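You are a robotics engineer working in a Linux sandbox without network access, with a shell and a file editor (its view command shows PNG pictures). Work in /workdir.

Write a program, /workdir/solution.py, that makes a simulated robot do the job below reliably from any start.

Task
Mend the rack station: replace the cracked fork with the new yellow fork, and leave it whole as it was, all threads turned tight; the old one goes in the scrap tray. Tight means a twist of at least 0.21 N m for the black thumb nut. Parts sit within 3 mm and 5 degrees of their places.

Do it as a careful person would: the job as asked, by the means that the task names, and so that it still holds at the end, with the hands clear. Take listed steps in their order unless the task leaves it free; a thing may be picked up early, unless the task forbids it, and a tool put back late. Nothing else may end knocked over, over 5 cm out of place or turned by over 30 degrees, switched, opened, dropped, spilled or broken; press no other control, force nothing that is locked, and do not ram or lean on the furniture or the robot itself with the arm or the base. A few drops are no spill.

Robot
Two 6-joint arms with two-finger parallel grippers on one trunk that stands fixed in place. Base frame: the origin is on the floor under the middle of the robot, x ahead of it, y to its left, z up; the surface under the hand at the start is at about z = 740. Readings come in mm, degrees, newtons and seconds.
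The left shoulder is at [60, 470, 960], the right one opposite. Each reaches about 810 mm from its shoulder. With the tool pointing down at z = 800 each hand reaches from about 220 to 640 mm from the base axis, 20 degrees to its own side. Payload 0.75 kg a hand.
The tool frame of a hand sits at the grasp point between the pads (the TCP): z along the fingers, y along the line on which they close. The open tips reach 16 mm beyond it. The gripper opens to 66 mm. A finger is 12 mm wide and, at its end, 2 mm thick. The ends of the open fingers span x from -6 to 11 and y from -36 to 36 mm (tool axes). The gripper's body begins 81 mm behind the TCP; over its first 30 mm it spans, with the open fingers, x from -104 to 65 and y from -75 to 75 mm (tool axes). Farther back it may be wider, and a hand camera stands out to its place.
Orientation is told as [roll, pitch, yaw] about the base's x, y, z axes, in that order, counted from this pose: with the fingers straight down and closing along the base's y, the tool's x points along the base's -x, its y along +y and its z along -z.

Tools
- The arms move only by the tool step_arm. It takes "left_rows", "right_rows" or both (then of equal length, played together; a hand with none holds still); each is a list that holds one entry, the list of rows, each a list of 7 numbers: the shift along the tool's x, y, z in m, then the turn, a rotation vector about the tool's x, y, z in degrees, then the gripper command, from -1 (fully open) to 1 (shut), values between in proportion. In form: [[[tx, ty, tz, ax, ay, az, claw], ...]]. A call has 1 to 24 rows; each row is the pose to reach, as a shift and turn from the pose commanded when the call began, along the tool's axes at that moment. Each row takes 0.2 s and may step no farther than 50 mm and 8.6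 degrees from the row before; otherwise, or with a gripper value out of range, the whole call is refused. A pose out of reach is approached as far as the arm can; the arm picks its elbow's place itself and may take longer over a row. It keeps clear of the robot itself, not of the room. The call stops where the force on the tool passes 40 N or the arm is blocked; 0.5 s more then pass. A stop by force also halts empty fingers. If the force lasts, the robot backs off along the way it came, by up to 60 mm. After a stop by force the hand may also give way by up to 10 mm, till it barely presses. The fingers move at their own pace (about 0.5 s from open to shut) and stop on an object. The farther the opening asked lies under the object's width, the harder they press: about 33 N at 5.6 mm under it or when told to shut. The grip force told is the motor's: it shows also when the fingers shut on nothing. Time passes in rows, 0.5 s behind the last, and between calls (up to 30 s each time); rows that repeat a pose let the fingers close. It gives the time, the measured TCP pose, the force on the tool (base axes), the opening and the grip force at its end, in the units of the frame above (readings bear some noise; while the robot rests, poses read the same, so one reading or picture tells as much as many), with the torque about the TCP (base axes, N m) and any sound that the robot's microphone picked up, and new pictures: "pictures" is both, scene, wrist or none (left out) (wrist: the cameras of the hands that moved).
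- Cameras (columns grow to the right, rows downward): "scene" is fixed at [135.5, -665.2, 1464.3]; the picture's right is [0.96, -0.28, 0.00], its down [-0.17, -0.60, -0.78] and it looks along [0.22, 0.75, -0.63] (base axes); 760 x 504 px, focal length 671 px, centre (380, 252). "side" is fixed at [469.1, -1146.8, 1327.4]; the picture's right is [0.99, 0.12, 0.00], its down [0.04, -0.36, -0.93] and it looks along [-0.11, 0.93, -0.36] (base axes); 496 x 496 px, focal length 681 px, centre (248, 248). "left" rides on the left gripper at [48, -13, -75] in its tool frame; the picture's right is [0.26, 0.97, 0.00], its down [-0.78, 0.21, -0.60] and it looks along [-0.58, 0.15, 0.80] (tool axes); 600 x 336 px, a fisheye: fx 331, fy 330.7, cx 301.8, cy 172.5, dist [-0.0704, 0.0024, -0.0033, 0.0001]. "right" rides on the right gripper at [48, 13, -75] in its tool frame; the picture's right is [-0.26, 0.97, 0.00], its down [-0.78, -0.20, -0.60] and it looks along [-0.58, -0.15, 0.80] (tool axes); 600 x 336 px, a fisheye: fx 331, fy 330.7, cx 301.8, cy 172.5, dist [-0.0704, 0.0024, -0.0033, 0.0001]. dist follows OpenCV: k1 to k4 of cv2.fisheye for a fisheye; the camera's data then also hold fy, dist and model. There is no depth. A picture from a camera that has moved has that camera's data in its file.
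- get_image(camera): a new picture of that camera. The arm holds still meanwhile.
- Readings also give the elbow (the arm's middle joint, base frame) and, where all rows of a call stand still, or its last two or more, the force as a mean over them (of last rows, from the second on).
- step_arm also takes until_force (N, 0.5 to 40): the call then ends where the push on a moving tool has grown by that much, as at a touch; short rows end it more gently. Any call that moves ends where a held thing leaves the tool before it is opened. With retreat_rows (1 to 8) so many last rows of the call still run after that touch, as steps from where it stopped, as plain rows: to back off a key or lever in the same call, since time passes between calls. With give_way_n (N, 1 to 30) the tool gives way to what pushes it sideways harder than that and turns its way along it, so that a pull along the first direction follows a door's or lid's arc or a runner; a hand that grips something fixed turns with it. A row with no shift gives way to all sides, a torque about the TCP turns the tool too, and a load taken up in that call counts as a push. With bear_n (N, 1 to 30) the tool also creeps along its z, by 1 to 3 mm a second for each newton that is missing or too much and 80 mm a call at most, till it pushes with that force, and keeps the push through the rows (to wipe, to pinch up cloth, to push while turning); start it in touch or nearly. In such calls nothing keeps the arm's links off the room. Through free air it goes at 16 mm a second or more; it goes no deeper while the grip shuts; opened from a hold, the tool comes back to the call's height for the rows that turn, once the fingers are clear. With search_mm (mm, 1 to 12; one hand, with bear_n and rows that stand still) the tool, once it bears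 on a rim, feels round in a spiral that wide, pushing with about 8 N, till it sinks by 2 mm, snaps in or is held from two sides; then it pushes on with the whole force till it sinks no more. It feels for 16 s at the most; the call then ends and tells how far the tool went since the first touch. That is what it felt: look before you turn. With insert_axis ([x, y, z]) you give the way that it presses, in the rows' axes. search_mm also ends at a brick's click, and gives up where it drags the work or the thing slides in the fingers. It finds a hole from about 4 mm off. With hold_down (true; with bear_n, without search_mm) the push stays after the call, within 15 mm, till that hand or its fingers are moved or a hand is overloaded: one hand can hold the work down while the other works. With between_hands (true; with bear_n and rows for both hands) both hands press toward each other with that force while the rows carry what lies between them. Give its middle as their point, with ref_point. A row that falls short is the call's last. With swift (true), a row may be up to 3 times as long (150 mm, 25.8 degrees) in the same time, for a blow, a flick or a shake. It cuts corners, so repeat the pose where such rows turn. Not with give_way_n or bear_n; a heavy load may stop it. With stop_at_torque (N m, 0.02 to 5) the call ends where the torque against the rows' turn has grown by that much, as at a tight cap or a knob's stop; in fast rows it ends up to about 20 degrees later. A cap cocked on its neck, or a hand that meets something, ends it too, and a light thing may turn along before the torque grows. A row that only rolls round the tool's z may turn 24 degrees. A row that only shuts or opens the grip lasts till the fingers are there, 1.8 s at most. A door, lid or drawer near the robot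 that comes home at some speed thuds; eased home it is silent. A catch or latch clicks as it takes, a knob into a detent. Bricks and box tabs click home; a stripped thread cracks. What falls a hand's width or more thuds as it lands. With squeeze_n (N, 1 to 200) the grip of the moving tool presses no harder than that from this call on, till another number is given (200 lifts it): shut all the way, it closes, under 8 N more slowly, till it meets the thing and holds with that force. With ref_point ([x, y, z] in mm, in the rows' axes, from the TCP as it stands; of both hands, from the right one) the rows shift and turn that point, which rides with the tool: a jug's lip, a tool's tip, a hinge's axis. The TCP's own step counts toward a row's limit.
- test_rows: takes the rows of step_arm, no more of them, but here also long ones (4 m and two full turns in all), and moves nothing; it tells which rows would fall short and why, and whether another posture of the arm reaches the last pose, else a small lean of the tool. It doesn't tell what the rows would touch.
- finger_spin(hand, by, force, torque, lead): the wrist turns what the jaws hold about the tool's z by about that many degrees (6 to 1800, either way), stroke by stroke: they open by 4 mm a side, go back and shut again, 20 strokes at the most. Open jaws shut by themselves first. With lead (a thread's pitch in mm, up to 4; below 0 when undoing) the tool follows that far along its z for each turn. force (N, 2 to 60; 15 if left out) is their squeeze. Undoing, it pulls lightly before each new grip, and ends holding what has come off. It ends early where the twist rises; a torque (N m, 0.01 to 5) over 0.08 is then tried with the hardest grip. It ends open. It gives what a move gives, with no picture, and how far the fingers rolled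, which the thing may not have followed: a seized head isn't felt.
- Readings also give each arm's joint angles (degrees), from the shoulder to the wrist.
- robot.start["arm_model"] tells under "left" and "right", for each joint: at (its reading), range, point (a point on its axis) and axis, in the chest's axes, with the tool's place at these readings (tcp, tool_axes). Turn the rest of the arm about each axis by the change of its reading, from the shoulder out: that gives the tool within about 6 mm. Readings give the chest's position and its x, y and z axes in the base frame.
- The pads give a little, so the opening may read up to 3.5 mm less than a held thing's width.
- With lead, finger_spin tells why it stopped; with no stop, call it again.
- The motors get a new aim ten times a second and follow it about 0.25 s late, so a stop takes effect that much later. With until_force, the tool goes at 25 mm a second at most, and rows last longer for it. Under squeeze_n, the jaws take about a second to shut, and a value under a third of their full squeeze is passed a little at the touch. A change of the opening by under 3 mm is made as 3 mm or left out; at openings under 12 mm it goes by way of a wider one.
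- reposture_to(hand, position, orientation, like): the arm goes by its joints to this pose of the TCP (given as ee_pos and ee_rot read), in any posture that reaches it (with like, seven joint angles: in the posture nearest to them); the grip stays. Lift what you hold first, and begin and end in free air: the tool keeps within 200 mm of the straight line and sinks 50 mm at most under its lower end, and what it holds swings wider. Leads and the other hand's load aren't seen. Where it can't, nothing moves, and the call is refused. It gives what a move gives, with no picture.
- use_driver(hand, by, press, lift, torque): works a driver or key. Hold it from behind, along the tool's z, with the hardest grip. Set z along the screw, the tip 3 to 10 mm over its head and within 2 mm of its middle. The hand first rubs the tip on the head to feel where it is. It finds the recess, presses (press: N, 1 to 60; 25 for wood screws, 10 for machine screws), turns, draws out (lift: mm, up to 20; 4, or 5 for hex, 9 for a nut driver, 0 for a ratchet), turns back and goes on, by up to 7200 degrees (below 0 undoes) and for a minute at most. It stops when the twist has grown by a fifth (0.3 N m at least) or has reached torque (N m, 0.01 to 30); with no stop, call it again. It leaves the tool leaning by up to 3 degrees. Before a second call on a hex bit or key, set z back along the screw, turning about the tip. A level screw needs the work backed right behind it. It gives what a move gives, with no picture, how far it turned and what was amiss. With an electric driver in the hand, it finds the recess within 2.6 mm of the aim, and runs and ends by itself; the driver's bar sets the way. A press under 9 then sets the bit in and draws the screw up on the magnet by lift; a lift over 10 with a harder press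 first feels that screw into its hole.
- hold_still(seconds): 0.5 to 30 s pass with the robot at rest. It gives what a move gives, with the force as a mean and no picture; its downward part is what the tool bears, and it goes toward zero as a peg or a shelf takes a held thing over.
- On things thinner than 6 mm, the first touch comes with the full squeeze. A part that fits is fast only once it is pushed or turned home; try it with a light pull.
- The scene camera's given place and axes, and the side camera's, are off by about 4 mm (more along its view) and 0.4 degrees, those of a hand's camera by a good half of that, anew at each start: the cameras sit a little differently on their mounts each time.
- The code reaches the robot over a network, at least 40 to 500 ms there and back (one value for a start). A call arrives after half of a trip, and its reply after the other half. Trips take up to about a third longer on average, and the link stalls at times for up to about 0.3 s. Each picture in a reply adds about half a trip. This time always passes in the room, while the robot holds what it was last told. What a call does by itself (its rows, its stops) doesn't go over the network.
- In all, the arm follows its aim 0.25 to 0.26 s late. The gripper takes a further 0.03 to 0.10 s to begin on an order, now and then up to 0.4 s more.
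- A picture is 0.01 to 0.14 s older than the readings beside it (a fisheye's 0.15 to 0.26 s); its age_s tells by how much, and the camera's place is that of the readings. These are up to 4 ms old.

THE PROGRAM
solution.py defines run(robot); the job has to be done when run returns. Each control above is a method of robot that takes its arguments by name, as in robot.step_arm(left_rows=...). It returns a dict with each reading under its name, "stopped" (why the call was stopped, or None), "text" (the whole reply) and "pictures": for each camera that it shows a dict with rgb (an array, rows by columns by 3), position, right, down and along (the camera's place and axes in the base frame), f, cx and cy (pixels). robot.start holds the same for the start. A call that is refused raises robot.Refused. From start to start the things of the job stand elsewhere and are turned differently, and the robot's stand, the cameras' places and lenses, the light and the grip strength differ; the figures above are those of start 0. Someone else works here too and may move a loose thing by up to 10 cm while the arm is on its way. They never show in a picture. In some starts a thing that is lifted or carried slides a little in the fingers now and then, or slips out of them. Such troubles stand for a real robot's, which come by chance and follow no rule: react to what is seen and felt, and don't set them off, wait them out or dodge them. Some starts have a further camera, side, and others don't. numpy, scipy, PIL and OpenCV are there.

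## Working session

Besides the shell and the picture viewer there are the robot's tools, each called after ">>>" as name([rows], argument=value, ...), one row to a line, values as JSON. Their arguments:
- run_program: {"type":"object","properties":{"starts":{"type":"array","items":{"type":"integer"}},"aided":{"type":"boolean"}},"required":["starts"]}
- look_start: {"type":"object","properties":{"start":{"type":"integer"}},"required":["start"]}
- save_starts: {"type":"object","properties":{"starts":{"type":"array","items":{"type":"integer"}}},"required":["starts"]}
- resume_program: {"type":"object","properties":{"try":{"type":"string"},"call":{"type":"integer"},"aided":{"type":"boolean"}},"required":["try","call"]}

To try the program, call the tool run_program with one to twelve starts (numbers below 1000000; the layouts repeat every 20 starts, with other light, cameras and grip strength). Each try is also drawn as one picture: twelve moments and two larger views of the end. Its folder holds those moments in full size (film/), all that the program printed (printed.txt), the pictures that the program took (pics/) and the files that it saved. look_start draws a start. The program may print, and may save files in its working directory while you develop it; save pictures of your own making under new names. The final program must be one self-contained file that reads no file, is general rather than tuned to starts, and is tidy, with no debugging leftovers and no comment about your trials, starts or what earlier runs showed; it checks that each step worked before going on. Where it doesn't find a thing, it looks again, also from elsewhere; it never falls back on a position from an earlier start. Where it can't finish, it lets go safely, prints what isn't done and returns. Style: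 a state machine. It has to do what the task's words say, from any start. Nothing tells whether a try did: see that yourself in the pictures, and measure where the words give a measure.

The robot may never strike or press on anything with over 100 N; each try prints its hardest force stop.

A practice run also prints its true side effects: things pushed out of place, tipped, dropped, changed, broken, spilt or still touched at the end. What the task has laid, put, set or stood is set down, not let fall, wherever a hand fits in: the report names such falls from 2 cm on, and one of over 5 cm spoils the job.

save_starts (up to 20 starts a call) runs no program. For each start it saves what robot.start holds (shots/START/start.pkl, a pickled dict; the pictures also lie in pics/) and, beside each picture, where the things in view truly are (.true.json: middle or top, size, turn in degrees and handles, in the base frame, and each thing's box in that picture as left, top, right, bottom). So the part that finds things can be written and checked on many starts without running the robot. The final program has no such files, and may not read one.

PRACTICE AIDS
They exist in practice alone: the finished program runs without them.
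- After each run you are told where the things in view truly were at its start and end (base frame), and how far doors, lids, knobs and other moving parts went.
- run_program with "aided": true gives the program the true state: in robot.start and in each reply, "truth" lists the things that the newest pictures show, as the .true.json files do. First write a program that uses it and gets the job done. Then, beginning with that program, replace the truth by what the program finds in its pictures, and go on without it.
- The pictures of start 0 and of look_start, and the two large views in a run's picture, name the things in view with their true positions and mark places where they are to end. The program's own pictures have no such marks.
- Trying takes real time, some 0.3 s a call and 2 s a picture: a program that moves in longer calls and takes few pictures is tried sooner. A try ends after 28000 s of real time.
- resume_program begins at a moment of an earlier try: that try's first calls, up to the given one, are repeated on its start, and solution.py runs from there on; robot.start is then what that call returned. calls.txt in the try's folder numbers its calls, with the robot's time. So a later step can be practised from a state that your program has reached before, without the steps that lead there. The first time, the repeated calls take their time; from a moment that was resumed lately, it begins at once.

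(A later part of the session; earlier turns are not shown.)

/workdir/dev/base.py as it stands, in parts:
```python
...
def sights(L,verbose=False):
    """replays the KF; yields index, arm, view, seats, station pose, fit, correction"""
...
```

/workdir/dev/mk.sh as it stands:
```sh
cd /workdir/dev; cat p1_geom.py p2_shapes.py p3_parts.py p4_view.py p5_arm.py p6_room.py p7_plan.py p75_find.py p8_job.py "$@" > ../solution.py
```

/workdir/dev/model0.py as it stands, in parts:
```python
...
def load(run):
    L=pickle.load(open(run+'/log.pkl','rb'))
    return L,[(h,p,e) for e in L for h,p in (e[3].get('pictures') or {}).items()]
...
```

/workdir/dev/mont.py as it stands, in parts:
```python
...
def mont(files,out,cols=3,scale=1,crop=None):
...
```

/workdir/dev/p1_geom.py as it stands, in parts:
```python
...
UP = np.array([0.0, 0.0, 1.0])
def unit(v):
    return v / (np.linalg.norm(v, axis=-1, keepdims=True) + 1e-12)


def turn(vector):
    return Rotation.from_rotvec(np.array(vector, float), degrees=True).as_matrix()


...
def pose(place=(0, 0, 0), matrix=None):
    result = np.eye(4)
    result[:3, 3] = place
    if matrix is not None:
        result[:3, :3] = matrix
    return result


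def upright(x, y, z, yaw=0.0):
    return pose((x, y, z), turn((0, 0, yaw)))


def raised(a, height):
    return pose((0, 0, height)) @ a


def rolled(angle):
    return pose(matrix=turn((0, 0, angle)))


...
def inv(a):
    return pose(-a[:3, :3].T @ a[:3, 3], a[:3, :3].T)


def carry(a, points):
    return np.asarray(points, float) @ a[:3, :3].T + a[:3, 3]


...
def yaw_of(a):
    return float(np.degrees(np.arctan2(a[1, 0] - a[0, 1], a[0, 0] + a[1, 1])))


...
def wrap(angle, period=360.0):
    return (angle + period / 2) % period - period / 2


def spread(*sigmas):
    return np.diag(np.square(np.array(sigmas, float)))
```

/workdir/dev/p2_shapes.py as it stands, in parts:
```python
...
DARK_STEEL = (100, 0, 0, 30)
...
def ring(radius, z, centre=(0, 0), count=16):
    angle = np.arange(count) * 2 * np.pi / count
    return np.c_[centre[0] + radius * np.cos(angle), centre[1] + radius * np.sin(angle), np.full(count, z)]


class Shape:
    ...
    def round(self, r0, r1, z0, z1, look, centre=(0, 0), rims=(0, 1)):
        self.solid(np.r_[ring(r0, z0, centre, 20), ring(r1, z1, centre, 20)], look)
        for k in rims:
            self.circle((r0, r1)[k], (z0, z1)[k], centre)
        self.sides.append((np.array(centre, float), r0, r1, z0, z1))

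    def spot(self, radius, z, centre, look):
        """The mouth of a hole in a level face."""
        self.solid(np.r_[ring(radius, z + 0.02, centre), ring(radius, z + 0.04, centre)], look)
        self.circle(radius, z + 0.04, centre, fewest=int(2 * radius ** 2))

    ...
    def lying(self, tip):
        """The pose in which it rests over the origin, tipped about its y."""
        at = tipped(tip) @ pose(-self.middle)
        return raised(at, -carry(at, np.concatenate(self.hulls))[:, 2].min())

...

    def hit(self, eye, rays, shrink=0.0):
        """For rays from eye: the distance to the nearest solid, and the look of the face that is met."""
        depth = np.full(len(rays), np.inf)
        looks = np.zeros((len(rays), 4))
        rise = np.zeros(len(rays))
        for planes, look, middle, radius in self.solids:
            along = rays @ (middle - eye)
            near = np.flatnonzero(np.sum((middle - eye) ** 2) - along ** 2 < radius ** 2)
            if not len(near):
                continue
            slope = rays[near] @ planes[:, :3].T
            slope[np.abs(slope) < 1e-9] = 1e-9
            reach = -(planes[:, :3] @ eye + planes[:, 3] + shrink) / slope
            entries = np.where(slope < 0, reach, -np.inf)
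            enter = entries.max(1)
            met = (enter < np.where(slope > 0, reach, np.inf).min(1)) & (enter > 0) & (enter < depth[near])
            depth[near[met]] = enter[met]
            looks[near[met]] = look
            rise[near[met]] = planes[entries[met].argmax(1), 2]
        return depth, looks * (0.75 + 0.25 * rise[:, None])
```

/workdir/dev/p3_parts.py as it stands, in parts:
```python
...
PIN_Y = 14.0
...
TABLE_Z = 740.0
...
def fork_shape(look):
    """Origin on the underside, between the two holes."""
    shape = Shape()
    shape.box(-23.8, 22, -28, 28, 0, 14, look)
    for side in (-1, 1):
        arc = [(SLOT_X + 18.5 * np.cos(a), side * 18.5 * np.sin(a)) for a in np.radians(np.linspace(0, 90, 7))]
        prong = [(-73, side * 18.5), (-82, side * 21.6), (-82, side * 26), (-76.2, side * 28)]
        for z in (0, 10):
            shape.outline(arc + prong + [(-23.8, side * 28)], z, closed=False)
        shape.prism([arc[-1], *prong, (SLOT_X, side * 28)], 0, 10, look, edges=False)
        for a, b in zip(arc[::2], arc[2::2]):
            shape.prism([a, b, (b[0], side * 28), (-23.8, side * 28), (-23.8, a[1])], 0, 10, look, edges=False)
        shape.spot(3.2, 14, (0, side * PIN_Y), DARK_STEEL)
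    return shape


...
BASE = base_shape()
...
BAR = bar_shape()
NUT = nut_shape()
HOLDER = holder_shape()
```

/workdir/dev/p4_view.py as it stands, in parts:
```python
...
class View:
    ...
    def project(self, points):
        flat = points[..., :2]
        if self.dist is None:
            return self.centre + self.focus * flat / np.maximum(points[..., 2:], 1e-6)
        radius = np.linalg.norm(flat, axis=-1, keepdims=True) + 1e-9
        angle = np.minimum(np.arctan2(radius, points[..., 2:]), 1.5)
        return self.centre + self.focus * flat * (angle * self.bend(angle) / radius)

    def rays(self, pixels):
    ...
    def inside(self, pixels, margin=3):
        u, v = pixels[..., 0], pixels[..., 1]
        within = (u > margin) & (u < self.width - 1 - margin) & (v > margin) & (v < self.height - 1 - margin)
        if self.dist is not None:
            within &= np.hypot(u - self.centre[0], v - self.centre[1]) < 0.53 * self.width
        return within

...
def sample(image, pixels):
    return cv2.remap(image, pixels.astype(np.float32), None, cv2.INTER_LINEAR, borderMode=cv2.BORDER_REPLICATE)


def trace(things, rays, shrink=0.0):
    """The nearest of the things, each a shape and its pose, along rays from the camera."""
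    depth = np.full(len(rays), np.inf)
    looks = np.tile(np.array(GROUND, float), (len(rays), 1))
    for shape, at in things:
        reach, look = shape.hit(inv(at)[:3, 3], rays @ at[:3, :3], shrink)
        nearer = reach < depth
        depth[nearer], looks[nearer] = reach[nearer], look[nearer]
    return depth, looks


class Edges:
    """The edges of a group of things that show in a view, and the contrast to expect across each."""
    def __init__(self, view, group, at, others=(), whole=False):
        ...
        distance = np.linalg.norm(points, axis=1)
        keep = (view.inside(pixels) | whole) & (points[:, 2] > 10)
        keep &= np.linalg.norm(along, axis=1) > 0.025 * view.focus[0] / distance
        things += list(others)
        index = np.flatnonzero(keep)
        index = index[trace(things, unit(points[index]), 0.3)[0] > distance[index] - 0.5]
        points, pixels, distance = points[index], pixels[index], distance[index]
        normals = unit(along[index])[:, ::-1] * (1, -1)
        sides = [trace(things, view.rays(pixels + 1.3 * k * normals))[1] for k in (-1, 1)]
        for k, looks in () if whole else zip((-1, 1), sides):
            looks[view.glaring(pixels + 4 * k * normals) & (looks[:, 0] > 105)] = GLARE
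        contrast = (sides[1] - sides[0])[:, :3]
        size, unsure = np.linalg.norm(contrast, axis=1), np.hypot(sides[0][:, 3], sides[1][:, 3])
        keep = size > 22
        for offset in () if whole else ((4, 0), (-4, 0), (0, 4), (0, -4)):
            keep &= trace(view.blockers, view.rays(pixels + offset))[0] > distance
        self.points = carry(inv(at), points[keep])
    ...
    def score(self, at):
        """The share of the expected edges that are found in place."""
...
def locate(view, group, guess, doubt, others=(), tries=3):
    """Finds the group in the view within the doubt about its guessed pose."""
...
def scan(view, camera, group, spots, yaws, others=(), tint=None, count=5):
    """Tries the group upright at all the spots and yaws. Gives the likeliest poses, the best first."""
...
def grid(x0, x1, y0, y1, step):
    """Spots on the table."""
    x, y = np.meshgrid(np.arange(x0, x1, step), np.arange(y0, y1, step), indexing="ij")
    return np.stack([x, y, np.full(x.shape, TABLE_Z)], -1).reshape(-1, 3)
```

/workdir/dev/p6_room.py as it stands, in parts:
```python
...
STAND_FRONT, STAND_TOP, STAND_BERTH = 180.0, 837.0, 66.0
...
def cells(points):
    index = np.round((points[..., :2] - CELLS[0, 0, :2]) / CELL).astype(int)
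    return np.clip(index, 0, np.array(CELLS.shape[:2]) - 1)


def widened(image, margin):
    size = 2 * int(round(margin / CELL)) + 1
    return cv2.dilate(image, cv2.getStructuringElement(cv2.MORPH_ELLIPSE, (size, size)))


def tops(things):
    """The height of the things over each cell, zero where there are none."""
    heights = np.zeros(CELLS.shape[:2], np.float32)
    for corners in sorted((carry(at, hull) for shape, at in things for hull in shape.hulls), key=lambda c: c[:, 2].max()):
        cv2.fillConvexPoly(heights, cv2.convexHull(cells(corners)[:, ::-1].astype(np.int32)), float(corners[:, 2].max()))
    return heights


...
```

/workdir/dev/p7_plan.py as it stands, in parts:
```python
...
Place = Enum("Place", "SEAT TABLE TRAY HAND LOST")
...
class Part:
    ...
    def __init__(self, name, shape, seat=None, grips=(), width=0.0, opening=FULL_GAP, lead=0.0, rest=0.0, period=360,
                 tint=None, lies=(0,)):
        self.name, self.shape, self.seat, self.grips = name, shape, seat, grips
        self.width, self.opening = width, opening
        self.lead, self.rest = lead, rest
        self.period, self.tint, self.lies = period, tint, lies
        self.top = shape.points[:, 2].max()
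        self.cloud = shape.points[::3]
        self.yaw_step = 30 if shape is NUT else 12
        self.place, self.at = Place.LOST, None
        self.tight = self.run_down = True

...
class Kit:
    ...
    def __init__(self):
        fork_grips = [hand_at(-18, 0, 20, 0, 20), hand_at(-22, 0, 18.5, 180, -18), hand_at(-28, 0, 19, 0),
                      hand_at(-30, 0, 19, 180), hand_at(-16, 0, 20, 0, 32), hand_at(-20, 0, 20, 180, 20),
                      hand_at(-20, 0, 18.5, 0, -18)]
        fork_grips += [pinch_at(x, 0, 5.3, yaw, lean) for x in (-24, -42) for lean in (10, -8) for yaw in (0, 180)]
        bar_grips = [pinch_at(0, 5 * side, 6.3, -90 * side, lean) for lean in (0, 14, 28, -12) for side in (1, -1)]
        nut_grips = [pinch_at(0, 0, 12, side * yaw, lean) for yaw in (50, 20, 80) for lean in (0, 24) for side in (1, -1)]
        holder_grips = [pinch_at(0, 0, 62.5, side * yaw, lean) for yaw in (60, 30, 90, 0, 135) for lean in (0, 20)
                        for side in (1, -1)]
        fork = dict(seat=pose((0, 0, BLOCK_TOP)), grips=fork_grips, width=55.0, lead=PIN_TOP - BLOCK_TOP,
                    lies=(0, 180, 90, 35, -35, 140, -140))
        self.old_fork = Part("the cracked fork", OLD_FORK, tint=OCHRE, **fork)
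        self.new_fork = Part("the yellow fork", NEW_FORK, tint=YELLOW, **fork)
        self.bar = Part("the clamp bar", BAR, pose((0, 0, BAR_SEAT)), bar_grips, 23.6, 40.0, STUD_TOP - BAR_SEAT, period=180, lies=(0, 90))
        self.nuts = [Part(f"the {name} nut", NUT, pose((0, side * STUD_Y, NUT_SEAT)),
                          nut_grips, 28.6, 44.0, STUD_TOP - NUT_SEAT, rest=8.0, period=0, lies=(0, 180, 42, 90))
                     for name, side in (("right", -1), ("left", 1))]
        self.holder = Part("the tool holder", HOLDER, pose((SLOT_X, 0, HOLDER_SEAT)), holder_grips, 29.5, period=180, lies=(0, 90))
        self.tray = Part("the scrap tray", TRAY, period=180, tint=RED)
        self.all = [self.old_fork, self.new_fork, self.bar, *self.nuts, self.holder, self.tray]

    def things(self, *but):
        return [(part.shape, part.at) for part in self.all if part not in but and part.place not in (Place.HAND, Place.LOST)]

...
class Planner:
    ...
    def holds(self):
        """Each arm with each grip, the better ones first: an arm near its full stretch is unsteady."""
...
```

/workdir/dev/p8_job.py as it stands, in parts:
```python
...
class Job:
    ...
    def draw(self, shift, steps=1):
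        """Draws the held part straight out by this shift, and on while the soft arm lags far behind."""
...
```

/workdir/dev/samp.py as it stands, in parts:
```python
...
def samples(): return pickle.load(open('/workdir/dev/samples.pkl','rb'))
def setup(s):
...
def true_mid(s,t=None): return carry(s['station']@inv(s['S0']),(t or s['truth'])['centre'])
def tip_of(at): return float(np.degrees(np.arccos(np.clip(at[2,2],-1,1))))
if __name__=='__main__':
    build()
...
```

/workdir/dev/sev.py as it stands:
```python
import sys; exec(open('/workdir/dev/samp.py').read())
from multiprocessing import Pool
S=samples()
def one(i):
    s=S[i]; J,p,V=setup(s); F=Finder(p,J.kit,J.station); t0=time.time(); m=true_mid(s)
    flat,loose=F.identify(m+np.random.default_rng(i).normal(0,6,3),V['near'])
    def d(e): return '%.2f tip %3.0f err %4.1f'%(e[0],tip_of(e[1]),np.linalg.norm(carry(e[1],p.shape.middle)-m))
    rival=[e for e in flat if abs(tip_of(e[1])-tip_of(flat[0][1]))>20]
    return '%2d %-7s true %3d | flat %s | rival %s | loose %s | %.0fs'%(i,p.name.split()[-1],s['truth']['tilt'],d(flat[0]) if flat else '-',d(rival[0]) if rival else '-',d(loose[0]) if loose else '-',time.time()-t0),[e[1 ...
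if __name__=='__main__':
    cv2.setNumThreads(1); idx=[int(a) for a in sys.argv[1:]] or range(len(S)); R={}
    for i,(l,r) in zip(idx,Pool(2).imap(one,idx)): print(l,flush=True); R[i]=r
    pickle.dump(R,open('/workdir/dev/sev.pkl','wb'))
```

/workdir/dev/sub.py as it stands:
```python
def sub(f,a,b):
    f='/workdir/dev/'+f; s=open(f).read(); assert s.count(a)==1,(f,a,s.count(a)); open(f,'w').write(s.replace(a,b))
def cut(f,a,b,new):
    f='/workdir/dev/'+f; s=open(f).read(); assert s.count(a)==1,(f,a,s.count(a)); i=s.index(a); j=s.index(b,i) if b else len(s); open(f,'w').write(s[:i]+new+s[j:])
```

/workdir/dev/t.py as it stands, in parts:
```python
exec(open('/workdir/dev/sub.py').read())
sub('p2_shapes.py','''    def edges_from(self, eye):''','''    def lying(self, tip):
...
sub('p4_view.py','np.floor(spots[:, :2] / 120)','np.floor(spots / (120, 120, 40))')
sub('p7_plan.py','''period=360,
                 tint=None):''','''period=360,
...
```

```bash
cd /workdir && sed -i "s/^if __name__=='__main__':/if sys.argv[0].endswith('samp.py'):/" dev/samp.py && cat > dev/sv.py <<'E'
# sv.py size zoom cols draw idx... crops of near views round the true place, with the loose fit from sev.pkl if draw
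import sys; exec(open('/workdir/dev/samp.py').read())
S=samples(); R=pickle.load(open('/workdir/dev/sev.pkl','rb')); h,z,cols,dr=map(int,sys.argv[1:5]); ims=[]
for i in map(int,sys.argv[5:]):
    s=S[i]; J,p,V=setup(s)
    for v,c in V['near']:
        u=v.project(carry(inv(c),true_mid(s))); it=[]
        if dr: at=inv(c)@R[i][-1]; it=[(v.project(carry(at,Edges(v,p.group,at).points)),(0,255,0))]
        im=np.pad(draw(v,it,z,.6),((h*z,h*z),(h*z,h*z),(0,0))); x,y=(u*z).astype(int); im=im[y:y+2*h*z,x:x+2*h*z].copy(); cv2.putText(im,str(i),(3,18),0,.6,(0,255,0),2); ims.append(im)
mont(ims,'v/m.png',cols)
E
python dev/sv.py 42 3 6 0 1 3 27 12 23 4 7 34 26
```

```text
(no output)
```

View /workdir/v/m.png

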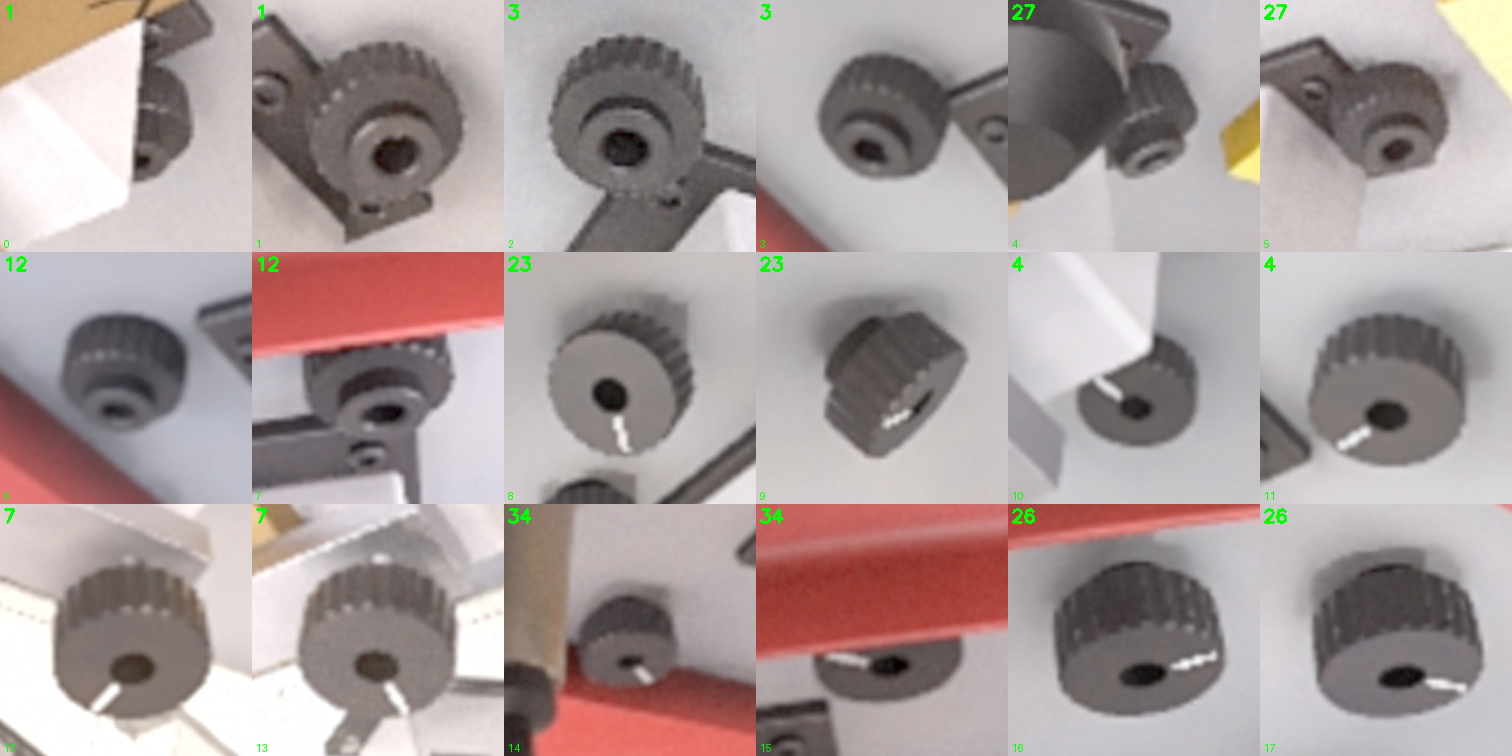

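```bash
cd /workdir && cat > dev/p75_find.py <<'E'
# --------------------------------------------------------------------------
# The search for a part that has fallen or been moved
# --------------------------------------------------------------------------

ROUGH = spread(5, 5, 1.5, 1, 1, 6)
FLAT = spread(3, 3, 0.5, 0.5, 0.5, 5)
LOOSE = spread(4, 4, 4, 10, 10, 6)
SIGHT_DOUBT = spread(1.2, 1.2, 1.2, 0.5, 0.5, 0.5)


def turned_doubt(doubt, frame):
    turned = np.kron(np.eye(2), frame[:3, :3])
    return turned @ doubt @ turned.T


def seen_from(camera, things):
    return [(shape, inv(camera) @ at) for shape, at in things]


def unhidden(points, things):
    """Which of the points, told in a camera's frame like the things, lie in front of them all."""
    return trace(things, unit(points))[0] > np.linalg.norm(points, axis=1)


def mark_belies(view, at, others):
    """How far a picture speaks against a nut's being this way up: its top face alone bears a white stroke."""
    facing = -unit(at[:3, 3]) @ at[:3, 2]
    points = carry(at, np.concatenate([ring(radius, 19 if facing > 0 else 7.1, count=60) for radius in (8.5, 10, 11.5)]))
    pixels = view.project(points)
    shown = (view.inside(pixels) & unhidden(points, others + view.blockers)).reshape(3, -1).all(0)
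    if abs(facing) < 0.3 or shown.mean() < 0.5 or np.linalg.norm(at[:3, 3]) > 0.9 * view.focus[0]:
        return 0.0
    light = sample(view.planes[..., 0], pixels.reshape(3, -1, 2))[:, shown]
    marked = np.median(light, axis=0).max() > 1.4 * np.median(light) + 30
    if marked:
        return float(facing < 0)
    return float(facing > 0) * shown.mean() ** 4


class Finder:
    """Fits one part, however it lies, to sights: pictures, each with its camera's pose."""

    def __init__(self, part, kit, station):
        self.part, self.kit, self.station = part, kit, station
        self.others = [(BASE, station)] + kit.things(part)
        self.heights = widened(tops(self.others), 4)

    def judge(self, at, sights, doubt):
        """Draws the part from this pose on to its edges in each sight in turn. Gives the mean score and the pose."""
        centring = pose(self.part.shape.middle)
        group, at = [(self.part.shape, inv(centring))], at @ centring
        found = expected = 0
        for view, camera in sights:
            back, others = inv(camera), seen_from(camera, self.others)
            fit = locate(view, group, back @ at, turned_doubt(doubt + SIGHT_DOUBT, back), others, tries=1)
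            at, doubt = camera @ fit.at, turned_doubt(fit.doubt, camera)
            if self.part.shape is NUT:
                fit.score -= 0.25 * mark_belies(view, fit.at @ inv(centring), others)
            found, expected = found + fit.score * fit.count, expected + fit.count
        return found / (expected + 10 * len(sights)), at @ inv(centring)

    def guesses(self, view, camera, spots, count):
        """Likely poses on the table at these spots, or on what stands there."""
        part, heights = self.part, self.heights[tuple(cells(spots).T)]
        spots = np.r_[spots, np.c_[spots[:, :2], heights][heights > 0]]
        for tip in part.lies:
            lie = part.shape.lying(tip)
            yaws = range(0, 360 if tip % 180 and part.shape is not BAR else part.period or 1, part.yaw_step)
            for at in scan(view, camera, [(part.shape, lie)], spots, yaws, self.others, part.tint, count):
                yield at @ lie

    def is_free(self, at):
        """Whether no other part is known to be there."""
        middle = carry(at, self.part.shape.middle)
        return all(np.linalg.norm(carry(place, shape.middle) - middle) > 11 for shape, place in self.others)

    def hints(self, sight):
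        """The poses that one sight suggests, each after its score."""
        x, y = self.station[:2, 3]
        spots = grid(max(x - 260, STAND_FRONT), x + 130, y - 420, y + 320, 4)
        fits = [self.judge(at, [sight], ROUGH) for at in self.guesses(*sight, spots, 3)]
        return [fit for fit in fits if self.is_free(fit[1])]

    def identify(self, hint, sights):
        """The best score and pose near a hinted one. A pose that lies flat is preferred to one that leans."""
        part = self.part
        x, y, _ = carry(hint, part.shape.middle)
        spots = grid(x - 30, x + 31, y - 30, y + 31, 3)
        seat = self.station @ raised(part.seat, 0 if part.run_down else part.rest)
        starts = [(at, 0) for at in (hint, seat) if np.linalg.norm(carry(at, part.shape.middle)[:2] - (x, y)) < 40]
        starts += [(at, k) for k, sight in enumerate(sights) for at in self.guesses(*sight, spots, 2)]
        flat = [(*self.judge(at, sights[k:] + sights[:k], FLAT), k) for at, k in starts]
        flat.sort(key=lambda fit: -fit[0])
        loose = [(at, k) for _, at, k in flat[:6]] + [(at @ part.over, k) for _, at, k in flat[:2]]
        loose = [self.judge(self.judge(at, sights[k:] + sights[:k], LOOSE)[1], sights, FLAT) for at, k in loose]
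        fits = [fit[:2] for fit in flat] + [(score - 0.04, at) for score, at in loose]
        return sorted((fit for fit in fits if self.is_free(fit[1])), key=lambda fit: -fit[0])


E
python - <<'E'
exec(open('/workdir/dev/sub.py').read())
sub('p7_plan.py','''        self.yaw_step =''','''        self.over = pose((0, 0, 26.1 if shape is NUT else 12)) @ pose(matrix=turn((180, 0, 0)))
        self.yaw_step =''')
sub('sev.py','''flat,loose=F.identify(m+np.random.default_rng(i).normal(0,6,3),V['near'])''','''flat=F.identify(pose(m+np.random.default_rng(i).normal(0,6,3)-p.shape.middle),V['near']); loose=[]''')
sub('sev.py',"| loose %s | %.0fs'","%s| %.0fs'")
sub('sev.py',"d(loose[0]) if loose else '-'","'' if flat and abs(wrap(tip_of(flat[0][1])-s['truth']['tilt'],180 if p.shape is BAR else 360))<12 else 'BAD'")
sub('sev.py',">20]",">30]")
E
OMP_NUM_THREADS=1 python dev/sev.py
```

```text
 0 holder  true  90 | flat 0.68 tip  89 err  2.3 | rival 0.18 tip  12 err 52.8 | 8s
 1 nut     true 163 | flat 0.61 tip 170 err  1.4 | rival 0.52 tip   8 err  6.3 | 4s
 2 holder  true   0 | flat 0.77 tip   0 err  1.3 | rival 0.12 tip  90 err 43.0 | 7s
 3 nut     true 166 | flat 0.75 tip 169 err  0.9 | rival 0.55 tip  11 err  7.0 | 4s
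 4 nut     true   0 | flat 0.82 tip   0 err  0.6 | rival 0.68 tip  46 err  3.0 | 4s
 5 bar     true  90 | flat 0.42 tip 106 err 11.1 | rival 0.40 tip  74 err 23.2 BAD| 7s
 6 nut     true   0 | flat 0.79 tip   0 err  1.0 | rival 0.67 tip  42 err  2.1 | 4s
 7 nut     true   0 | flat 0.79 tip   0 err  0.8 | rival 0.59 tip  42 err  3.1 | 5s
 8 bar     true   0 | flat 0.68 tip   0 err  0.9 | rival 0.67 tip 178 err  4.2 | 7s
 9 fork    true 150 | flat 0.67 tip  34 err  2.0 | rival 0.40 tip 150 err  0.9 BAD| 14s
10 fork    true   0 | flat 0.60 tip   0 err  1.6 | rival 0.28 tip 178 err  2.4 | 14s
11 holder  true  90 | flat 0.44 tip  89 err  2.9 | rival 0.18 tip   0 err 53.3 | 3s
12 nut     true 180 | flat 0.68 tip 180 err  1.5 | rival 0.45 tip   3 err  6.8 | 4s
13 nut     true   0 | flat 0.80 tip   0 err  1.6 | rival 0.60 tip  76 err  4.5 | 4s
14 bar     true   0 | flat 0.42 tip  97 err 97.3 | rival 0.38 tip   2 err  2.4 BAD| 7s
15 nut     true   0 | flat 0.75 tip   0 err  1.6 | rival 0.55 tip  90 err  5.7 | 4s
16 nut     true   0 | flat 0.74 tip   0 err  0.7 | rival 0.47 tip  42 err  2.2 | 5s
17 bar     true  90 | flat 0.75 tip  89 err  1.7 | rival 0.48 tip   4 err  7.1 | 5s
18 holder  true   0 | flat 0.76 tip   0 err  0.9 | rival 0.23 tip  77 err 44.7 | 6s
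19 nut     true   0 | flat 0.70 tip   0 err  1.5 | rival 0.46 tip  90 err  2.7 | 5s
20 holder  true  80 | flat 0.50 tip  80 err  1.5 | rival 0.18 tip   0 err 12.3 | 8s
21 holder  true 107 | flat 0.43 tip 107 err  2.7 | rival 0.16 tip   0 err 60.9 | 7s
22 nut     true   0 | flat 0.83 tip   0 err  1.4 | rival 0.50 tip  90 err  1.9 | 5s
23 nut     true  41 | flat 0.73 tip  40 err  1.1 | rival 0.51 tip   0 err  3.6 | 5s
24 bar     true 180 | flat 0.34 tip   0 err 34.1 | rival 0.26 tip  58 err 26.3 | 7s
25 holder  true   0 | flat 0.77 tip   0 err  1.8 | rival 0.22 tip  90 err 54.0 | 6s
26 nut     true   0 | flat 0.83 tip   0 err  2.4 | rival 0.51 tip  44 err  1.2 | 5s
27 nut     true 160 | flat 0.68 tip 164 err  1.0 | rival 0.62 tip  90 err  5.4 | 4s
28 bar     true   0 | flat 0.82 tip   0 err  1.9 | rival 0.72 tip 179 err  1.9 | 6s
29 fork    true 136 | flat 0.70 tip 136 err  0.8 | rival 0.51 tip  40 err  8.2 | 15s
30 holder  true 104 | flat 0.58 tip 104 err  1.9 | rival 0.20 tip   0 err 56.4 | 7s
31 nut     true   0 | flat 0.79 tip   0 err  1.6 | rival 0.60 tip  50 err  2.7 | 4s
32 nut     true  24 | flat 0.78 tip  22 err  0.6 | rival 0.35 tip 131 err  7.0 | 5s
33 holder  true   0 | flat 0.75 tip   0 err  1.1 | rival 0.21 tip  90 err 52.0 | 6s
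34 nut     true   0 | flat 0.61 tip   0 err  1.7 | rival 0.49 tip  81 err  2.6 | 4s
35 nut     true   0 | flat 0.79 tip   0 err  1.6 | rival 0.55 tip  46 err  2.9 | 5s
36 bar     true  15 | flat 0.43 tip 162 err 19.5 | rival 0.27 tip   8 err 19.5 BAD| 7s
37 fork    true  90 | flat 0.23 tip 175 err 51.8 | rival 0.23 tip  36 err 53.7 BAD| 15s
```

```bash
cd /workdir && python dev/sv.py 125 1 6 1 9 37 14 24 36 5
```

```text
(no output)
```

View /workdir/v/m.png

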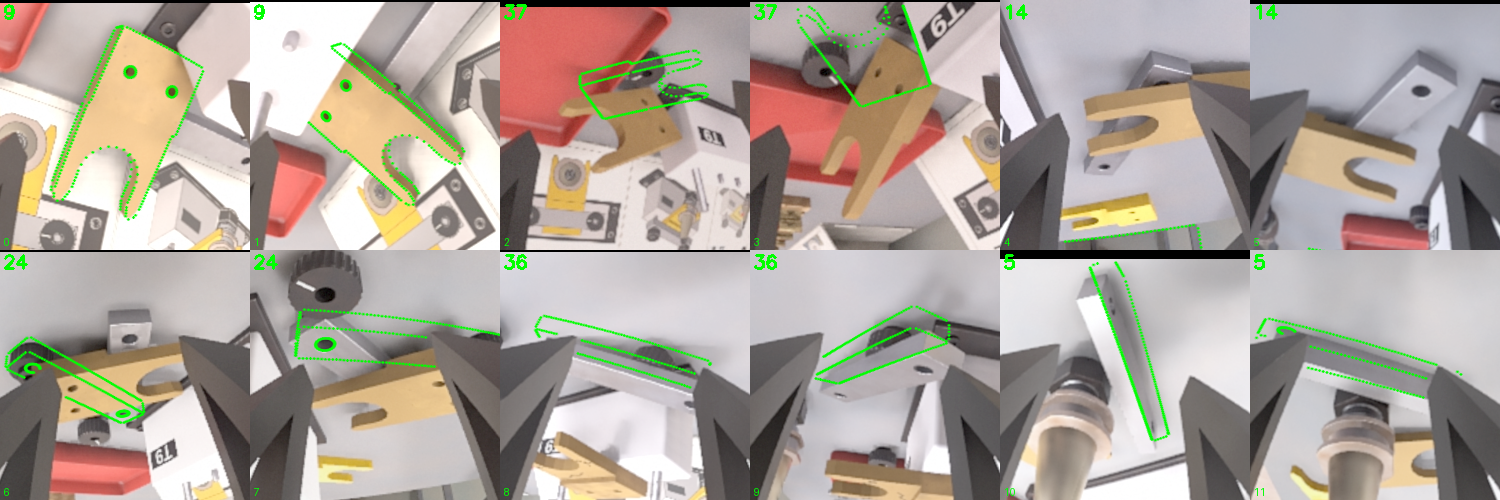

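```bash
cd /workdir && python - <<'E'
exec(open('/workdir/dev/sub.py').read())
sub('p3_parts.py','''        shape.spot(3.2, 14, (0, side * PIN_Y), DARK_STEEL)
''','''        for z in (-0.06, 14):
            shape.spot(3.2, z, (0, side * PIN_Y), DARK_STEEL)
''')
E
cat > dev/t.py <<'E'
import sys; exec(open('/workdir/dev/samp.py').read())
S=samples()
for i,tips in ((37,(90,)),(5,(90,)),(36,(0,))):
    s=S[i]; J,p,V=setup(s); F=Finder(p,J.kit,J.station); m=true_mid(s); print(i,m,[(q.name,q.place.name) for q in J.kit.all if q.place is Place.LOST])
    for tip in tips:
        lie=p.shape.lying(tip); best=[]
        for yaw in range(0,360,12):
            at=upright(m[0],m[1],740,yaw)@lie; at=pose(m-carry(at,p.shape.middle))@at
            best.append((F.judge(at,V['near'],FLAT if i!=36 else LOOSE),yaw))
        (sc,at),yaw=max(best,key=lambda b:b[0][0]); print(' best',sc,yaw,carry(at,p.shape.middle)-m,tip_of(at))
        for v,c in V['near']:
            spots=grid(m[0]-30,m[0]+31,m[1]-30,m[1]+31,3)
            print('  ',[(np.round(carry(a@lie,p.shape.middle)-m).tolist(),round(yaw_of(a))) for a in scan(v,c,[(p.shape,lie)],spots,range(0,360 if i==37 else 180,12),F.others,p.tint,6)])
E
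python dev/t.py
```

```text
37 [ 398.18 -186.61  790.  ] [('the cracked fork', 'LOST')]
 best 0.10339252657499788 180 [3.05 4.2  1.41] 89.75519961917561
   [([-30.0, -9.0, 2.0], 48), ([-6.0, 21.0, 2.0], 48), ([-21.0, 3.0, 2.0], 48), ([-24.0, 3.0, 2.0], 72), ([-30.0, -6.0, 2.0], 12), ([12.0, 27.0, 2.0], -144)]
   [([3.0, 30.0, 2.0], -144), ([-21.0, 30.0, 2.0], -36), ([3.0, 30.0, 2.0], 36), ([9.0, 18.0, 2.0], -156), ([-18.0, 30.0, 2.0], -12), ([-3.0, 24.0, 2.0], -168)]
5 [312.58 104.65 752.  ] [('the clamp bar', 'LOST')]
 best 0.5174442326789798 72 [ 0.   -0.05  0.02] 90.16960315209292
   [([-21.0, 18.0, 0.0], 72), ([-6.0, 12.0, 0.0], 72), ([-18.0, -9.0, 0.0], 60), ([6.0, 9.0, 0.0], 72), ([-6.0, -12.0, 0.0], 60), ([-30.0, -3.0, 0.0], 60)]
   [([0.0, 12.0, 0.0], 84), ([-27.0, -21.0, 0.0], 120), ([12.0, -24.0, 0.0], 60), ([-9.0, 3.0, 0.0], 84), ([24.0, -27.0, 0.0], 48), ([-21.0, -21.0, 0.0], 36)]
36 [349.82  -7.71 762.  ] [('the clamp bar', 'LOST')]
 best 0.6810655118024684 132 [-0.22 -2.17 -1.62] 14.939493893695547
   [([-12.0, -6.0, -16.0], 144), ([-15.0, -18.0, -16.0], 156), ([0.0, 9.0, -16.0], 132), ([15.0, 12.0, -16.0], 120), ([18.0, -12.0, -16.0], 0), ([-18.0, -30.0, -16.0], 168)]
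   [([-9.0, -12.0, -16.0], 156), ([6.0, 3.0, -16.0], 132), ([27.0, 15.0, -16.0], 108), ([-18.0, -21.0, -16.0], 156), ([27.0, 27.0, -16.0], 96), ([-3.0, 9.0, -16.0], 144)]
```

```bash
cd /workdir && python - <<'E'
exec(open('/workdir/dev/sub.py').read())
sub('p75_find.py','LOOSE = spread(4, 4, 4, 10, 10, 6)\n','')
sub('p75_find.py','others, tries=1)','others, tries=2)')
sub('p75_find.py','self.guesses(*sight, spots, 2)]','self.guesses(*sight, spots, 6 if part.shape is BAR else 2)]')
sub('p75_find.py','''        loose = [(at, k) for _, at, k in flat[:6]]''','''        LOOSE = spread(*[max(4, 0.07 * np.ptp(part.cloud, axis=0).max())] * 3, 9, 9, 5)
        loose = [(at, k) for _, at, k in flat[:8]]''')
E
OMP_NUM_THREADS=1 python dev/sev.py 5 8 9 10 11 14 17 20 21 24 28 29 30 36 37
```

```text
 5 bar     true  90 | flat 0.49 tip  90 err  1.6 | rival 0.38 tip  16 err 18.9 | 14s
 8 bar     true   0 | flat 0.68 tip   0 err  1.0 | rival 0.67 tip 177 err  4.7 | 14s
 9 fork    true 150 | flat 0.67 tip  34 err  2.0 | rival 0.46 tip 150 err  0.9 BAD| 20s
10 fork    true   0 | flat 0.60 tip   0 err  1.6 | rival 0.25 tip 178 err  2.2 | 19s
11 holder  true  90 | flat 0.44 tip  89 err  2.6 | rival 0.19 tip  21 err 44.0 | 4s
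14 bar     true   0 | flat 0.46 tip   0 err  1.1 | rival 0.42 tip  97 err 97.4 | 14s
17 bar     true  90 | flat 0.75 tip  89 err  1.7 | rival 0.48 tip   4 err  7.2 | 9s
20 holder  true  80 | flat 0.50 tip  80 err  1.5 | rival 0.18 tip   0 err 12.1 | 10s
21 holder  true 107 | flat 0.45 tip 107 err  0.5 | rival 0.17 tip   0 err 60.1 | 9s
24 bar     true 180 | flat 0.51 tip   7 err 94.0 | rival 0.41 tip  93 err 86.7 | 13s
28 bar     true   0 | flat 0.82 tip   0 err  1.9 | rival 0.72 tip 179 err  2.2 | 12s
29 fork    true 136 | flat 0.55 tip 137 err  5.2 | rival 0.53 tip  40 err  5.7 | 17s
30 holder  true 104 | flat 0.58 tip 104 err  1.8 | rival 0.20 tip   0 err 59.3 | 10s
36 bar     true  15 | flat 0.39 tip 161 err 24.0 | rival 0.30 tip  10 err 33.6 BAD| 12s
37 fork    true  90 | flat 0.35 tip 149 err 52.0 | rival 0.21 tip 180 err 49.2 BAD| 18s
```

```bash
cd /workdir && python - <<'E'
exec(open('/workdir/dev/sub.py').read())
sub('p2_shapes.py','def hit(self, eye, rays, shrink=0.0):','def hit(self, eye, rays, shrink, up):')
sub('p2_shapes.py','planes[entries[met].argmax(1), 2]','planes[entries[met].argmax(1), :3] @ up')
sub('p4_view.py','def trace(things, rays, shrink=0.0):','def trace(things, rays, shrink=0.0, up=UP):')
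sub('p4_view.py','rays @ at[:3, :3], shrink)','rays @ at[:3, :3], shrink, up @ at[:3, :3])')
sub('p4_view.py','view.rays(pixels + 1.3 * k * normals))[1]','view.rays(pixels + 1.3 * k * normals), up=view.told[2, :3])[1]')
E
OMP_NUM_THREADS=1 python dev/sev.py; python dev/evalset.py | tail -12
```

```text
 0 holder  true  90 | flat 0.70 tip  89 err  2.4 | rival 0.21 tip  16 err 21.2 | 10s
 1 nut     true 163 | flat 0.67 tip 169 err  1.5 | rival 0.52 tip   8 err  6.3 | 5s
 2 holder  true   0 | flat 0.77 tip   0 err  1.3 | rival 0.14 tip 113 err 52.3 | 9s
 3 nut     true 166 | flat 0.77 tip 169 err  0.8 | rival 0.56 tip  10 err  7.0 | 5s
 4 nut     true   0 | flat 0.82 tip   0 err  0.6 | rival 0.69 tip  46 err  3.0 | 5s
 5 bar     true  90 | flat 0.64 tip  90 err  0.7 | rival 0.40 tip  16 err 18.8 | 11s
 6 nut     true   0 | flat 0.79 tip   0 err  1.0 | rival 0.68 tip  42 err  2.1 | 5s
 7 nut     true   0 | flat 0.79 tip   0 err  0.7 | rival 0.63 tip  42 err  2.1 | 6s
 8 bar     true   0 | flat 0.81 tip  87 err 83.6 | rival 0.67 tip   0 err  0.9 BAD| 11s
 9 fork    true 150 | flat 0.71 tip 150 err  0.8 | rival 0.65 tip  34 err  2.0 | 18s
10 fork    true   0 | flat 0.60 tip   0 err  1.6 | rival 0.51 tip 177 err  2.6 | 16s
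11 holder  true  90 | flat 0.35 tip  92 err 10.0 | rival 0.19 tip  20 err 43.9 | 4s
12 nut     true 180 | flat 0.69 tip 180 err  1.5 | rival 0.54 tip  87 err  3.9 | 5s
13 nut     true   0 | flat 0.80 tip   0 err  1.3 | rival 0.60 tip  83 err  4.8 | 5s
14 bar     true   0 | flat 0.46 tip   0 err  1.1 | rival 0.40 tip 179 err  1.1 | 12s
15 nut     true   0 | flat 0.75 tip   0 err  1.6 | rival 0.54 tip  90 err  5.6 | 5s
16 nut     true   0 | flat 0.75 tip   0 err  0.7 | rival 0.48 tip  42 err  2.2 | 7s
17 bar     true  90 | flat 0.76 tip  89 err  2.1 | rival 0.47 tip   4 err  7.2 | 8s
18 holder  true   0 | flat 0.76 tip   0 err  0.9 | rival 0.22 tip  90 err 53.1 | 10s
19 nut     true   0 | flat 0.70 tip   0 err  1.5 | rival 0.46 tip  90 err  2.7 | 6s
20 holder  true  80 | flat 0.51 tip  80 err  1.5 | rival 0.17 tip   0 err 36.8 | 11s
21 holder  true 107 | flat 0.29 tip  90 err  8.5 | rival 0.16 tip   0 err 15.4 BAD| 9s
22 nut     true   0 | flat 0.84 tip   0 err  1.4 | rival 0.51 tip  90 err  1.9 | 7s
23 nut     true  41 | flat 0.73 tip  40 err  1.1 | rival 0.51 tip   0 err  3.6 | 6s
24 bar     true 180 | flat 0.50 tip   7 err 93.0 | rival 0.47 tip  94 err 87.4 | 14s
25 holder  true   0 | flat 0.77 tip   0 err  1.8 | rival 0.22 tip  90 err 49.1 | 9s
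26 nut     true   0 | flat 0.83 tip   0 err  2.4 | rival 0.53 tip  50 err  2.7 | 6s
27 nut     true 160 | flat 0.69 tip 165 err  0.9 | rival 0.64 tip  90 err  5.5 | 5s
28 bar     true   0 | flat 0.82 tip   0 err  1.8 | rival 0.75 tip 179 err  2.5 | 11s
29 fork    true 136 | flat 0.72 tip 136 err  1.3 | rival 0.53 tip  41 err  5.0 | 17s
30 holder  true 104 | flat 0.60 tip 105 err  2.5 | rival 0.20 tip  16 err 16.6 | 8s
31 nut     true   0 | flat 0.79 tip   0 err  1.6 | rival 0.60 tip  50 err  2.6 | 5s
32 nut     true  24 | flat 0.78 tip  21 err  0.6 | rival 0.46 tip 161 err  7.0 | 6s
33 holder  true   0 | flat 0.75 tip   0 err  1.1 | rival 0.21 tip  90 err 48.5 | 9s
34 nut     true   0 | flat 0.61 tip   0 err  1.7 | rival 0.49 tip  82 err  2.5 | 5s
35 nut     true   0 | flat 0.79 tip   0 err  1.6 | rival 0.55 tip  46 err  2.9 | 5s
36 bar     true  15 | flat 0.32 tip 160 err 16.1 | rival 0.30 tip  86 err 12.7 BAD| 11s
37 fork    true  90 | flat 0.36 tip 149 err 49.7 | rival 0.21 tip  36 err 49.9 BAD| 17s
HOLDER    neg  n= 73  50/90/97/max [0.1  0.18 0.25 0.27] [('10', 36, 299), ('22', 42, 270)]
HOLDER    pos  n= 73  min/3/10/50  [0.57 0.59 0.63 0.78] dev [0.46 0.83] [('t8', 507), ('t0', 21)]
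NEW_FORK  held n= 30  min/3/10/50  [0.4  0.55 0.71 0.84] dev [0.06 0.11] [('t8', 259), ('10', 231)]
NEW_FORK  neg  n=109  50/90/97/max [0.07 0.27 0.37 0.66] [('t8', 240, 54), ('t8', 222, 70)]
NEW_FORK  pos  n= 85  min/3/10/50  [0.71 0.73 0.84 0.93] dev [0.08 0.34] [('10', 220), ('10', 218)]
NUT       held n= 81  min/3/10/50  [0.17 0.5  0.68 0.77] dev [0.07 0.23] [('t3', 166), ('10', 151)]
NUT       neg  n=121  50/90/97/max [0.02 0.2  0.62 0.95] [('t3', 348, 73), ('10', 301, 66)]
NUT       pos  n=140  min/3/10/50  [0.01 0.66 0.7  0.81] dev [0.07 0.25] [('15', 364), ('t8', 374)]
OLD_FORK  held n= 31  min/3/10/50  [0.69 0.7  0.72 0.78] dev [0.09 0.2 ] [('15', 227), ('12', 238)]
OLD_FORK  neg  n= 47  50/90/97/max [0.06 0.23 0.33 0.36] [('19', 229, 206), ('22', 218, 195)]
OLD_FORK  pos  n= 39  min/3/10/50  [0.74 0.77 0.77 0.83] dev [0.07 0.33] [('19', 216), ('15', 198)]
TRAY      pos  n=  6  min/3/10/50  [0.99 0.99 0.99 1.  ] dev [0.04 0.07] [('25', 227), ('10', 207)]
```

```bash
cd /workdir && python - <<'E'
exec(open('/workdir/dev/sub.py').read())
cut('p7_plan.py','        self.over = ','        self.yaw_step','''        self.twins = [rolled(a) for a in range(15, 180, 15)] if shape is HOLDER else [] if shape is BAR else [pose((0, 0, 26.1 if shape is NUT else 12), turn((180, 0, 0)))]
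''')
sub('p7_plan.py','29.5, period=180, lies=(0, 90))','29.5, period=180, lies=(0, 90, 105))')
sub('p2_shapes.py','''    def hit(self''','''    def holds(self, points, depth):
        """Whether any of the points lies this deep inside."""
        return any(np.any((points @ planes[:, :3].T + planes[:, 3]).max(1) < -depth) for planes, *_ in self.solids)

    def hit(self''')
cut('p75_find.py','    def is_free','    def hints','''    def is_free(self, at):
        """Whether the part has room there."""
        middle, cloud = carry(at, self.part.shape.middle), carry(at, self.part.cloud)
        return cloud[:, 2].min() > TABLE_Z - 6 and not any(
            np.linalg.norm(carry(place, shape.middle) - middle) < 11 or shape.holds(carry(inv(place), cloud), 4.5)
            for shape, place in self.others)

''')
cut('p75_find.py','    def identify',None,'''    def identify(self, hint, sights):
        """The best score and pose near a hinted one. A pose that lies flat is preferred to one that leans."""
        part = self.part
        x, y, _ = carry(hint, part.shape.middle)
        spots = grid(x - 30, x + 31, y - 30, y + 31, 3)
        loose = spread(*[max(4, 0.07 * np.ptp(part.cloud, axis=0).max())] * 3, 9, 9, 5)

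        def near(at):
            return np.linalg.norm(carry(at, part.shape.middle)[:2] - (x, y)) < 50

        def ranked(fits):
            return sorted((fit for fit in fits if near(fit[1]) and self.is_free(fit[1])), key=lambda fit: -fit[0])

        def leaning(at, order, doubt):
            score, at = self.judge(self.judge(at, order, doubt)[1], sights, FLAT)
            return score - 0.04, at, order

        starts = [(at, sights) for at in (hint, self.station @ raised(part.seat, 0 if part.run_down else part.rest))]
        for k, sight in enumerate(sights):
            starts += [(at, sights[k:] + sights[:k]) for at in self.guesses(*sight, spots, 6 if part.shape is BAR else 2)]
        fits = ranked((*self.judge(at, order, FLAT), order) for at, order in starts if near(at))
        fits = ranked(fits + [leaning(at, order, loose) for _, at, order in fits[:8]])
        if fits:
            fits = ranked(fits + [(*self.judge(fits[0][1] @ twin, sights, TWIN), sights) for twin in part.twins])
        return fits


''')
sub('p75_find.py','SIGHT_DOUBT = ','TWIN = spread(1, 1, 1, 2, 2, 5)\nSIGHT_DOUBT = ')
sub('sev.py',"    rival=","""    if p.shape is HOLDER and s['truth']['tilt']<3:
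        ty=s['truth']['yaw']+90; return '%d yaw %s'%(i,[('%.2f'%e[0],round(wrap(yaw_of(e[1])-ty,180))) for e in flat[:7]]),[flat[0][1]]
    rival=""")
E
OMP_NUM_THREADS=1 python dev/sev.py 0 2 18 25 33 11 20 21 30 5 8 14 24 36 1 3 27 7 9 29
```

```text
 0 holder  true  90 | flat 0.70 tip  89 err  2.4 | rival 0.17 tip   0 err 50.4 | 13s
2 yaw [('0.77', 3), ('0.76', 5), ('0.75', 5), ('0.75', 1), ('0.73', -2), ('0.73', 2), ('0.73', 3)]
18 yaw [('0.76', 1), ('0.76', 0), ('0.76', 0), ('0.75', -3), ('0.75', 3), ('0.72', 0), ('0.72', 0)]
25 yaw [('0.77', 0), ('0.77', -2), ('0.77', -3), ('0.76', -1), ('0.76', 2), ('0.73', -1), ('0.73', -1)]
33 yaw [('0.75', 1), ('0.75', -1), ('0.75', -1), ('0.74', -4), ('0.73', 4), ('0.71', -1), ('0.71', -1)]
11 holder  true  90 | flat 0.38 tip  91 err 10.6 | rival 0.18 tip   0 err 53.3 | 6s
20 holder  true  80 | flat 0.57 tip  80 err  1.4 | rival 0.17 tip   0 err 36.8 | 14s
21 holder  true 107 | flat 0.55 tip 107 err  0.8 | rival 0.16 tip   0 err 61.2 | 12s
30 holder  true 104 | flat 0.68 tip 104 err  1.6 | rival 0.20 tip   0 err 59.4 | 11s
 5 bar     true  90 | flat 0.64 tip  90 err  0.7 | rival 0.29 tip   0 err 14.5 | 11s
 8 bar     true   0 | flat 0.67 tip   0 err  0.9 | rival 0.58 tip  90 err  9.7 | 10s
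14 bar     true   0 | flat 0.46 tip   0 err  1.1 | rival 0.38 tip  97 err 97.6 | 11s
24 bar     true 180 | flat 0.50 tip   7 err 93.0 | rival 0.47 tip  94 err 87.4 | 12s
36 bar     true  15 | flat 0.34 tip  14 err 22.8 | rival 0.29 tip  97 err 98.7 | 10s
 1 nut     true 163 | flat 0.67 tip 169 err  1.5 | rival 0.56 tip  12 err  6.7 | 5s
 3 nut     true 166 | flat 0.77 tip 169 err  0.8 | rival 0.58 tip  11 err  7.2 | 5s
27 nut     true 160 | flat 0.69 tip 165 err  0.9 | rival 0.64 tip  90 err  5.5 | 5s
 7 nut     true   0 | flat 0.79 tip   0 err  0.7 | rival 0.63 tip  42 err  2.1 | 6s
 9 fork    true 150 | flat 0.71 tip 150 err  0.8 | rival 0.66 tip  33 err  1.7 | 17s
29 fork    true 136 | flat 0.72 tip 136 err  1.3 | rival 0.53 tip  41 err  3.1 | 18s
```

```bash
cd /workdir && cat > dev/sev2.py <<'E'
import sys; exec(open('/workdir/dev/samp.py').read())
from multiprocessing import Pool
S=samples()
def one(i):
    s=S[i]; J,p,V=setup(s); F=Finder(p,J.kit,J.station); t0=time.time(); m=true_mid(s); out=[]
    for kind in ('wide','scene','park'):
        for sight in V.get(kind,[]):
            H=[(sc,np.linalg.norm(carry(at,p.shape.middle)[:2]-m[:2])) for sc,at in F.hints(sight)]
            out.append('%s %.2f/%.2f'%(kind[0],max([sc for sc,e in H if e<25],default=0),max([sc for sc,e in H if e>=45],default=0)))
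    return '%2d %-7s %3d | %s | %.0fs'%(i,p.name.split()[-1],s['truth']['tilt'],'  '.join(out),time.time()-t0)
cv2.setNumThreads(1); idx=[int(a) for a in sys.argv[1:]] or range(len(S))
for l in Pool(2).imap(one,idx): print(l,flush=True)
E
OMP_NUM_THREADS=1 timeout 570 python dev/sev2.py
```

```text
 0 holder   90 | w 0.00/0.32  s 0.00/0.48  p 0.00/0.29  p 0.64/0.45 | 100s
 1 nut     163 | w 0.76/0.26  s 0.00/0.61  p 0.79/0.72  p 0.00/0.81 | 26s
 2 holder    0 | w 0.81/0.00  s 0.39/0.31  p 0.76/0.41  p 0.78/0.55 | 89s
 3 nut     166 | w 0.82/0.00  s 0.00/0.54  p 0.67/0.64  p 0.85/0.70 | 26s
 4 nut       0 | w 0.83/0.29  s 0.76/0.43  p 0.83/0.39  p 0.00/0.77 | 24s
 5 bar      90 | w 0.00/0.11  s 0.00/0.46  p 0.32/0.20  p 0.00/0.53 | 27s
 6 nut       0 | w 0.83/0.29  s 0.85/0.85  p 0.79/0.68  p 0.83/0.65 | 27s
 7 nut       0 | w 0.70/0.46  s 0.85/0.84  p 0.78/0.58  p 0.75/0.55 | 28s
 8 bar       0 | s 0.59/0.65  p 0.00/0.00  p 0.00/0.00 | 22s
 9 fork    150 | w 0.77/0.43  s 0.62/0.73  p 0.00/0.57  p 0.00/0.67 | 111s
10 fork      0 | w 0.64/0.75  s 0.88/0.64  p 0.74/0.64  p 0.71/0.00 | 106s
11 holder   90 | w 0.00/0.31  s 0.00/0.52  p 0.00/0.49  p 0.00/0.37 | 89s
12 nut     180 | w 0.80/0.62  s 0.87/0.83  p 0.65/0.63  p 0.75/0.72 | 25s
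13 nut       0 | w 0.79/0.26  s 0.84/0.81  p 0.81/0.54  p 0.00/0.72 | 22s
14 bar       0 | w 0.54/0.00  s 0.00/0.64  p 0.00/0.39  p 0.00/0.42 | 25s
15 nut       0 | w 0.81/0.63  s 0.74/0.46  p 0.78/0.69  p 0.79/0.66 | 26s
16 nut       0 | w 0.74/0.68  s 0.78/0.58  p 0.72/0.65  p 0.72/0.76 | 28s
17 bar      90 | s 0.78/0.67  p 0.76/0.00  p 0.00/0.44 | 21s
18 holder    0 | w 0.77/0.32  s 0.76/0.36  p 0.73/0.43  p 0.76/0.44 | 93s
19 nut       0 | w 0.78/0.54  s 0.86/0.48  p 0.84/0.61  p 0.85/0.46 | 24s
20 holder   80 | w 0.20/0.29  s 0.00/0.44  p 0.00/0.53  p 0.47/0.50 | 96s
```

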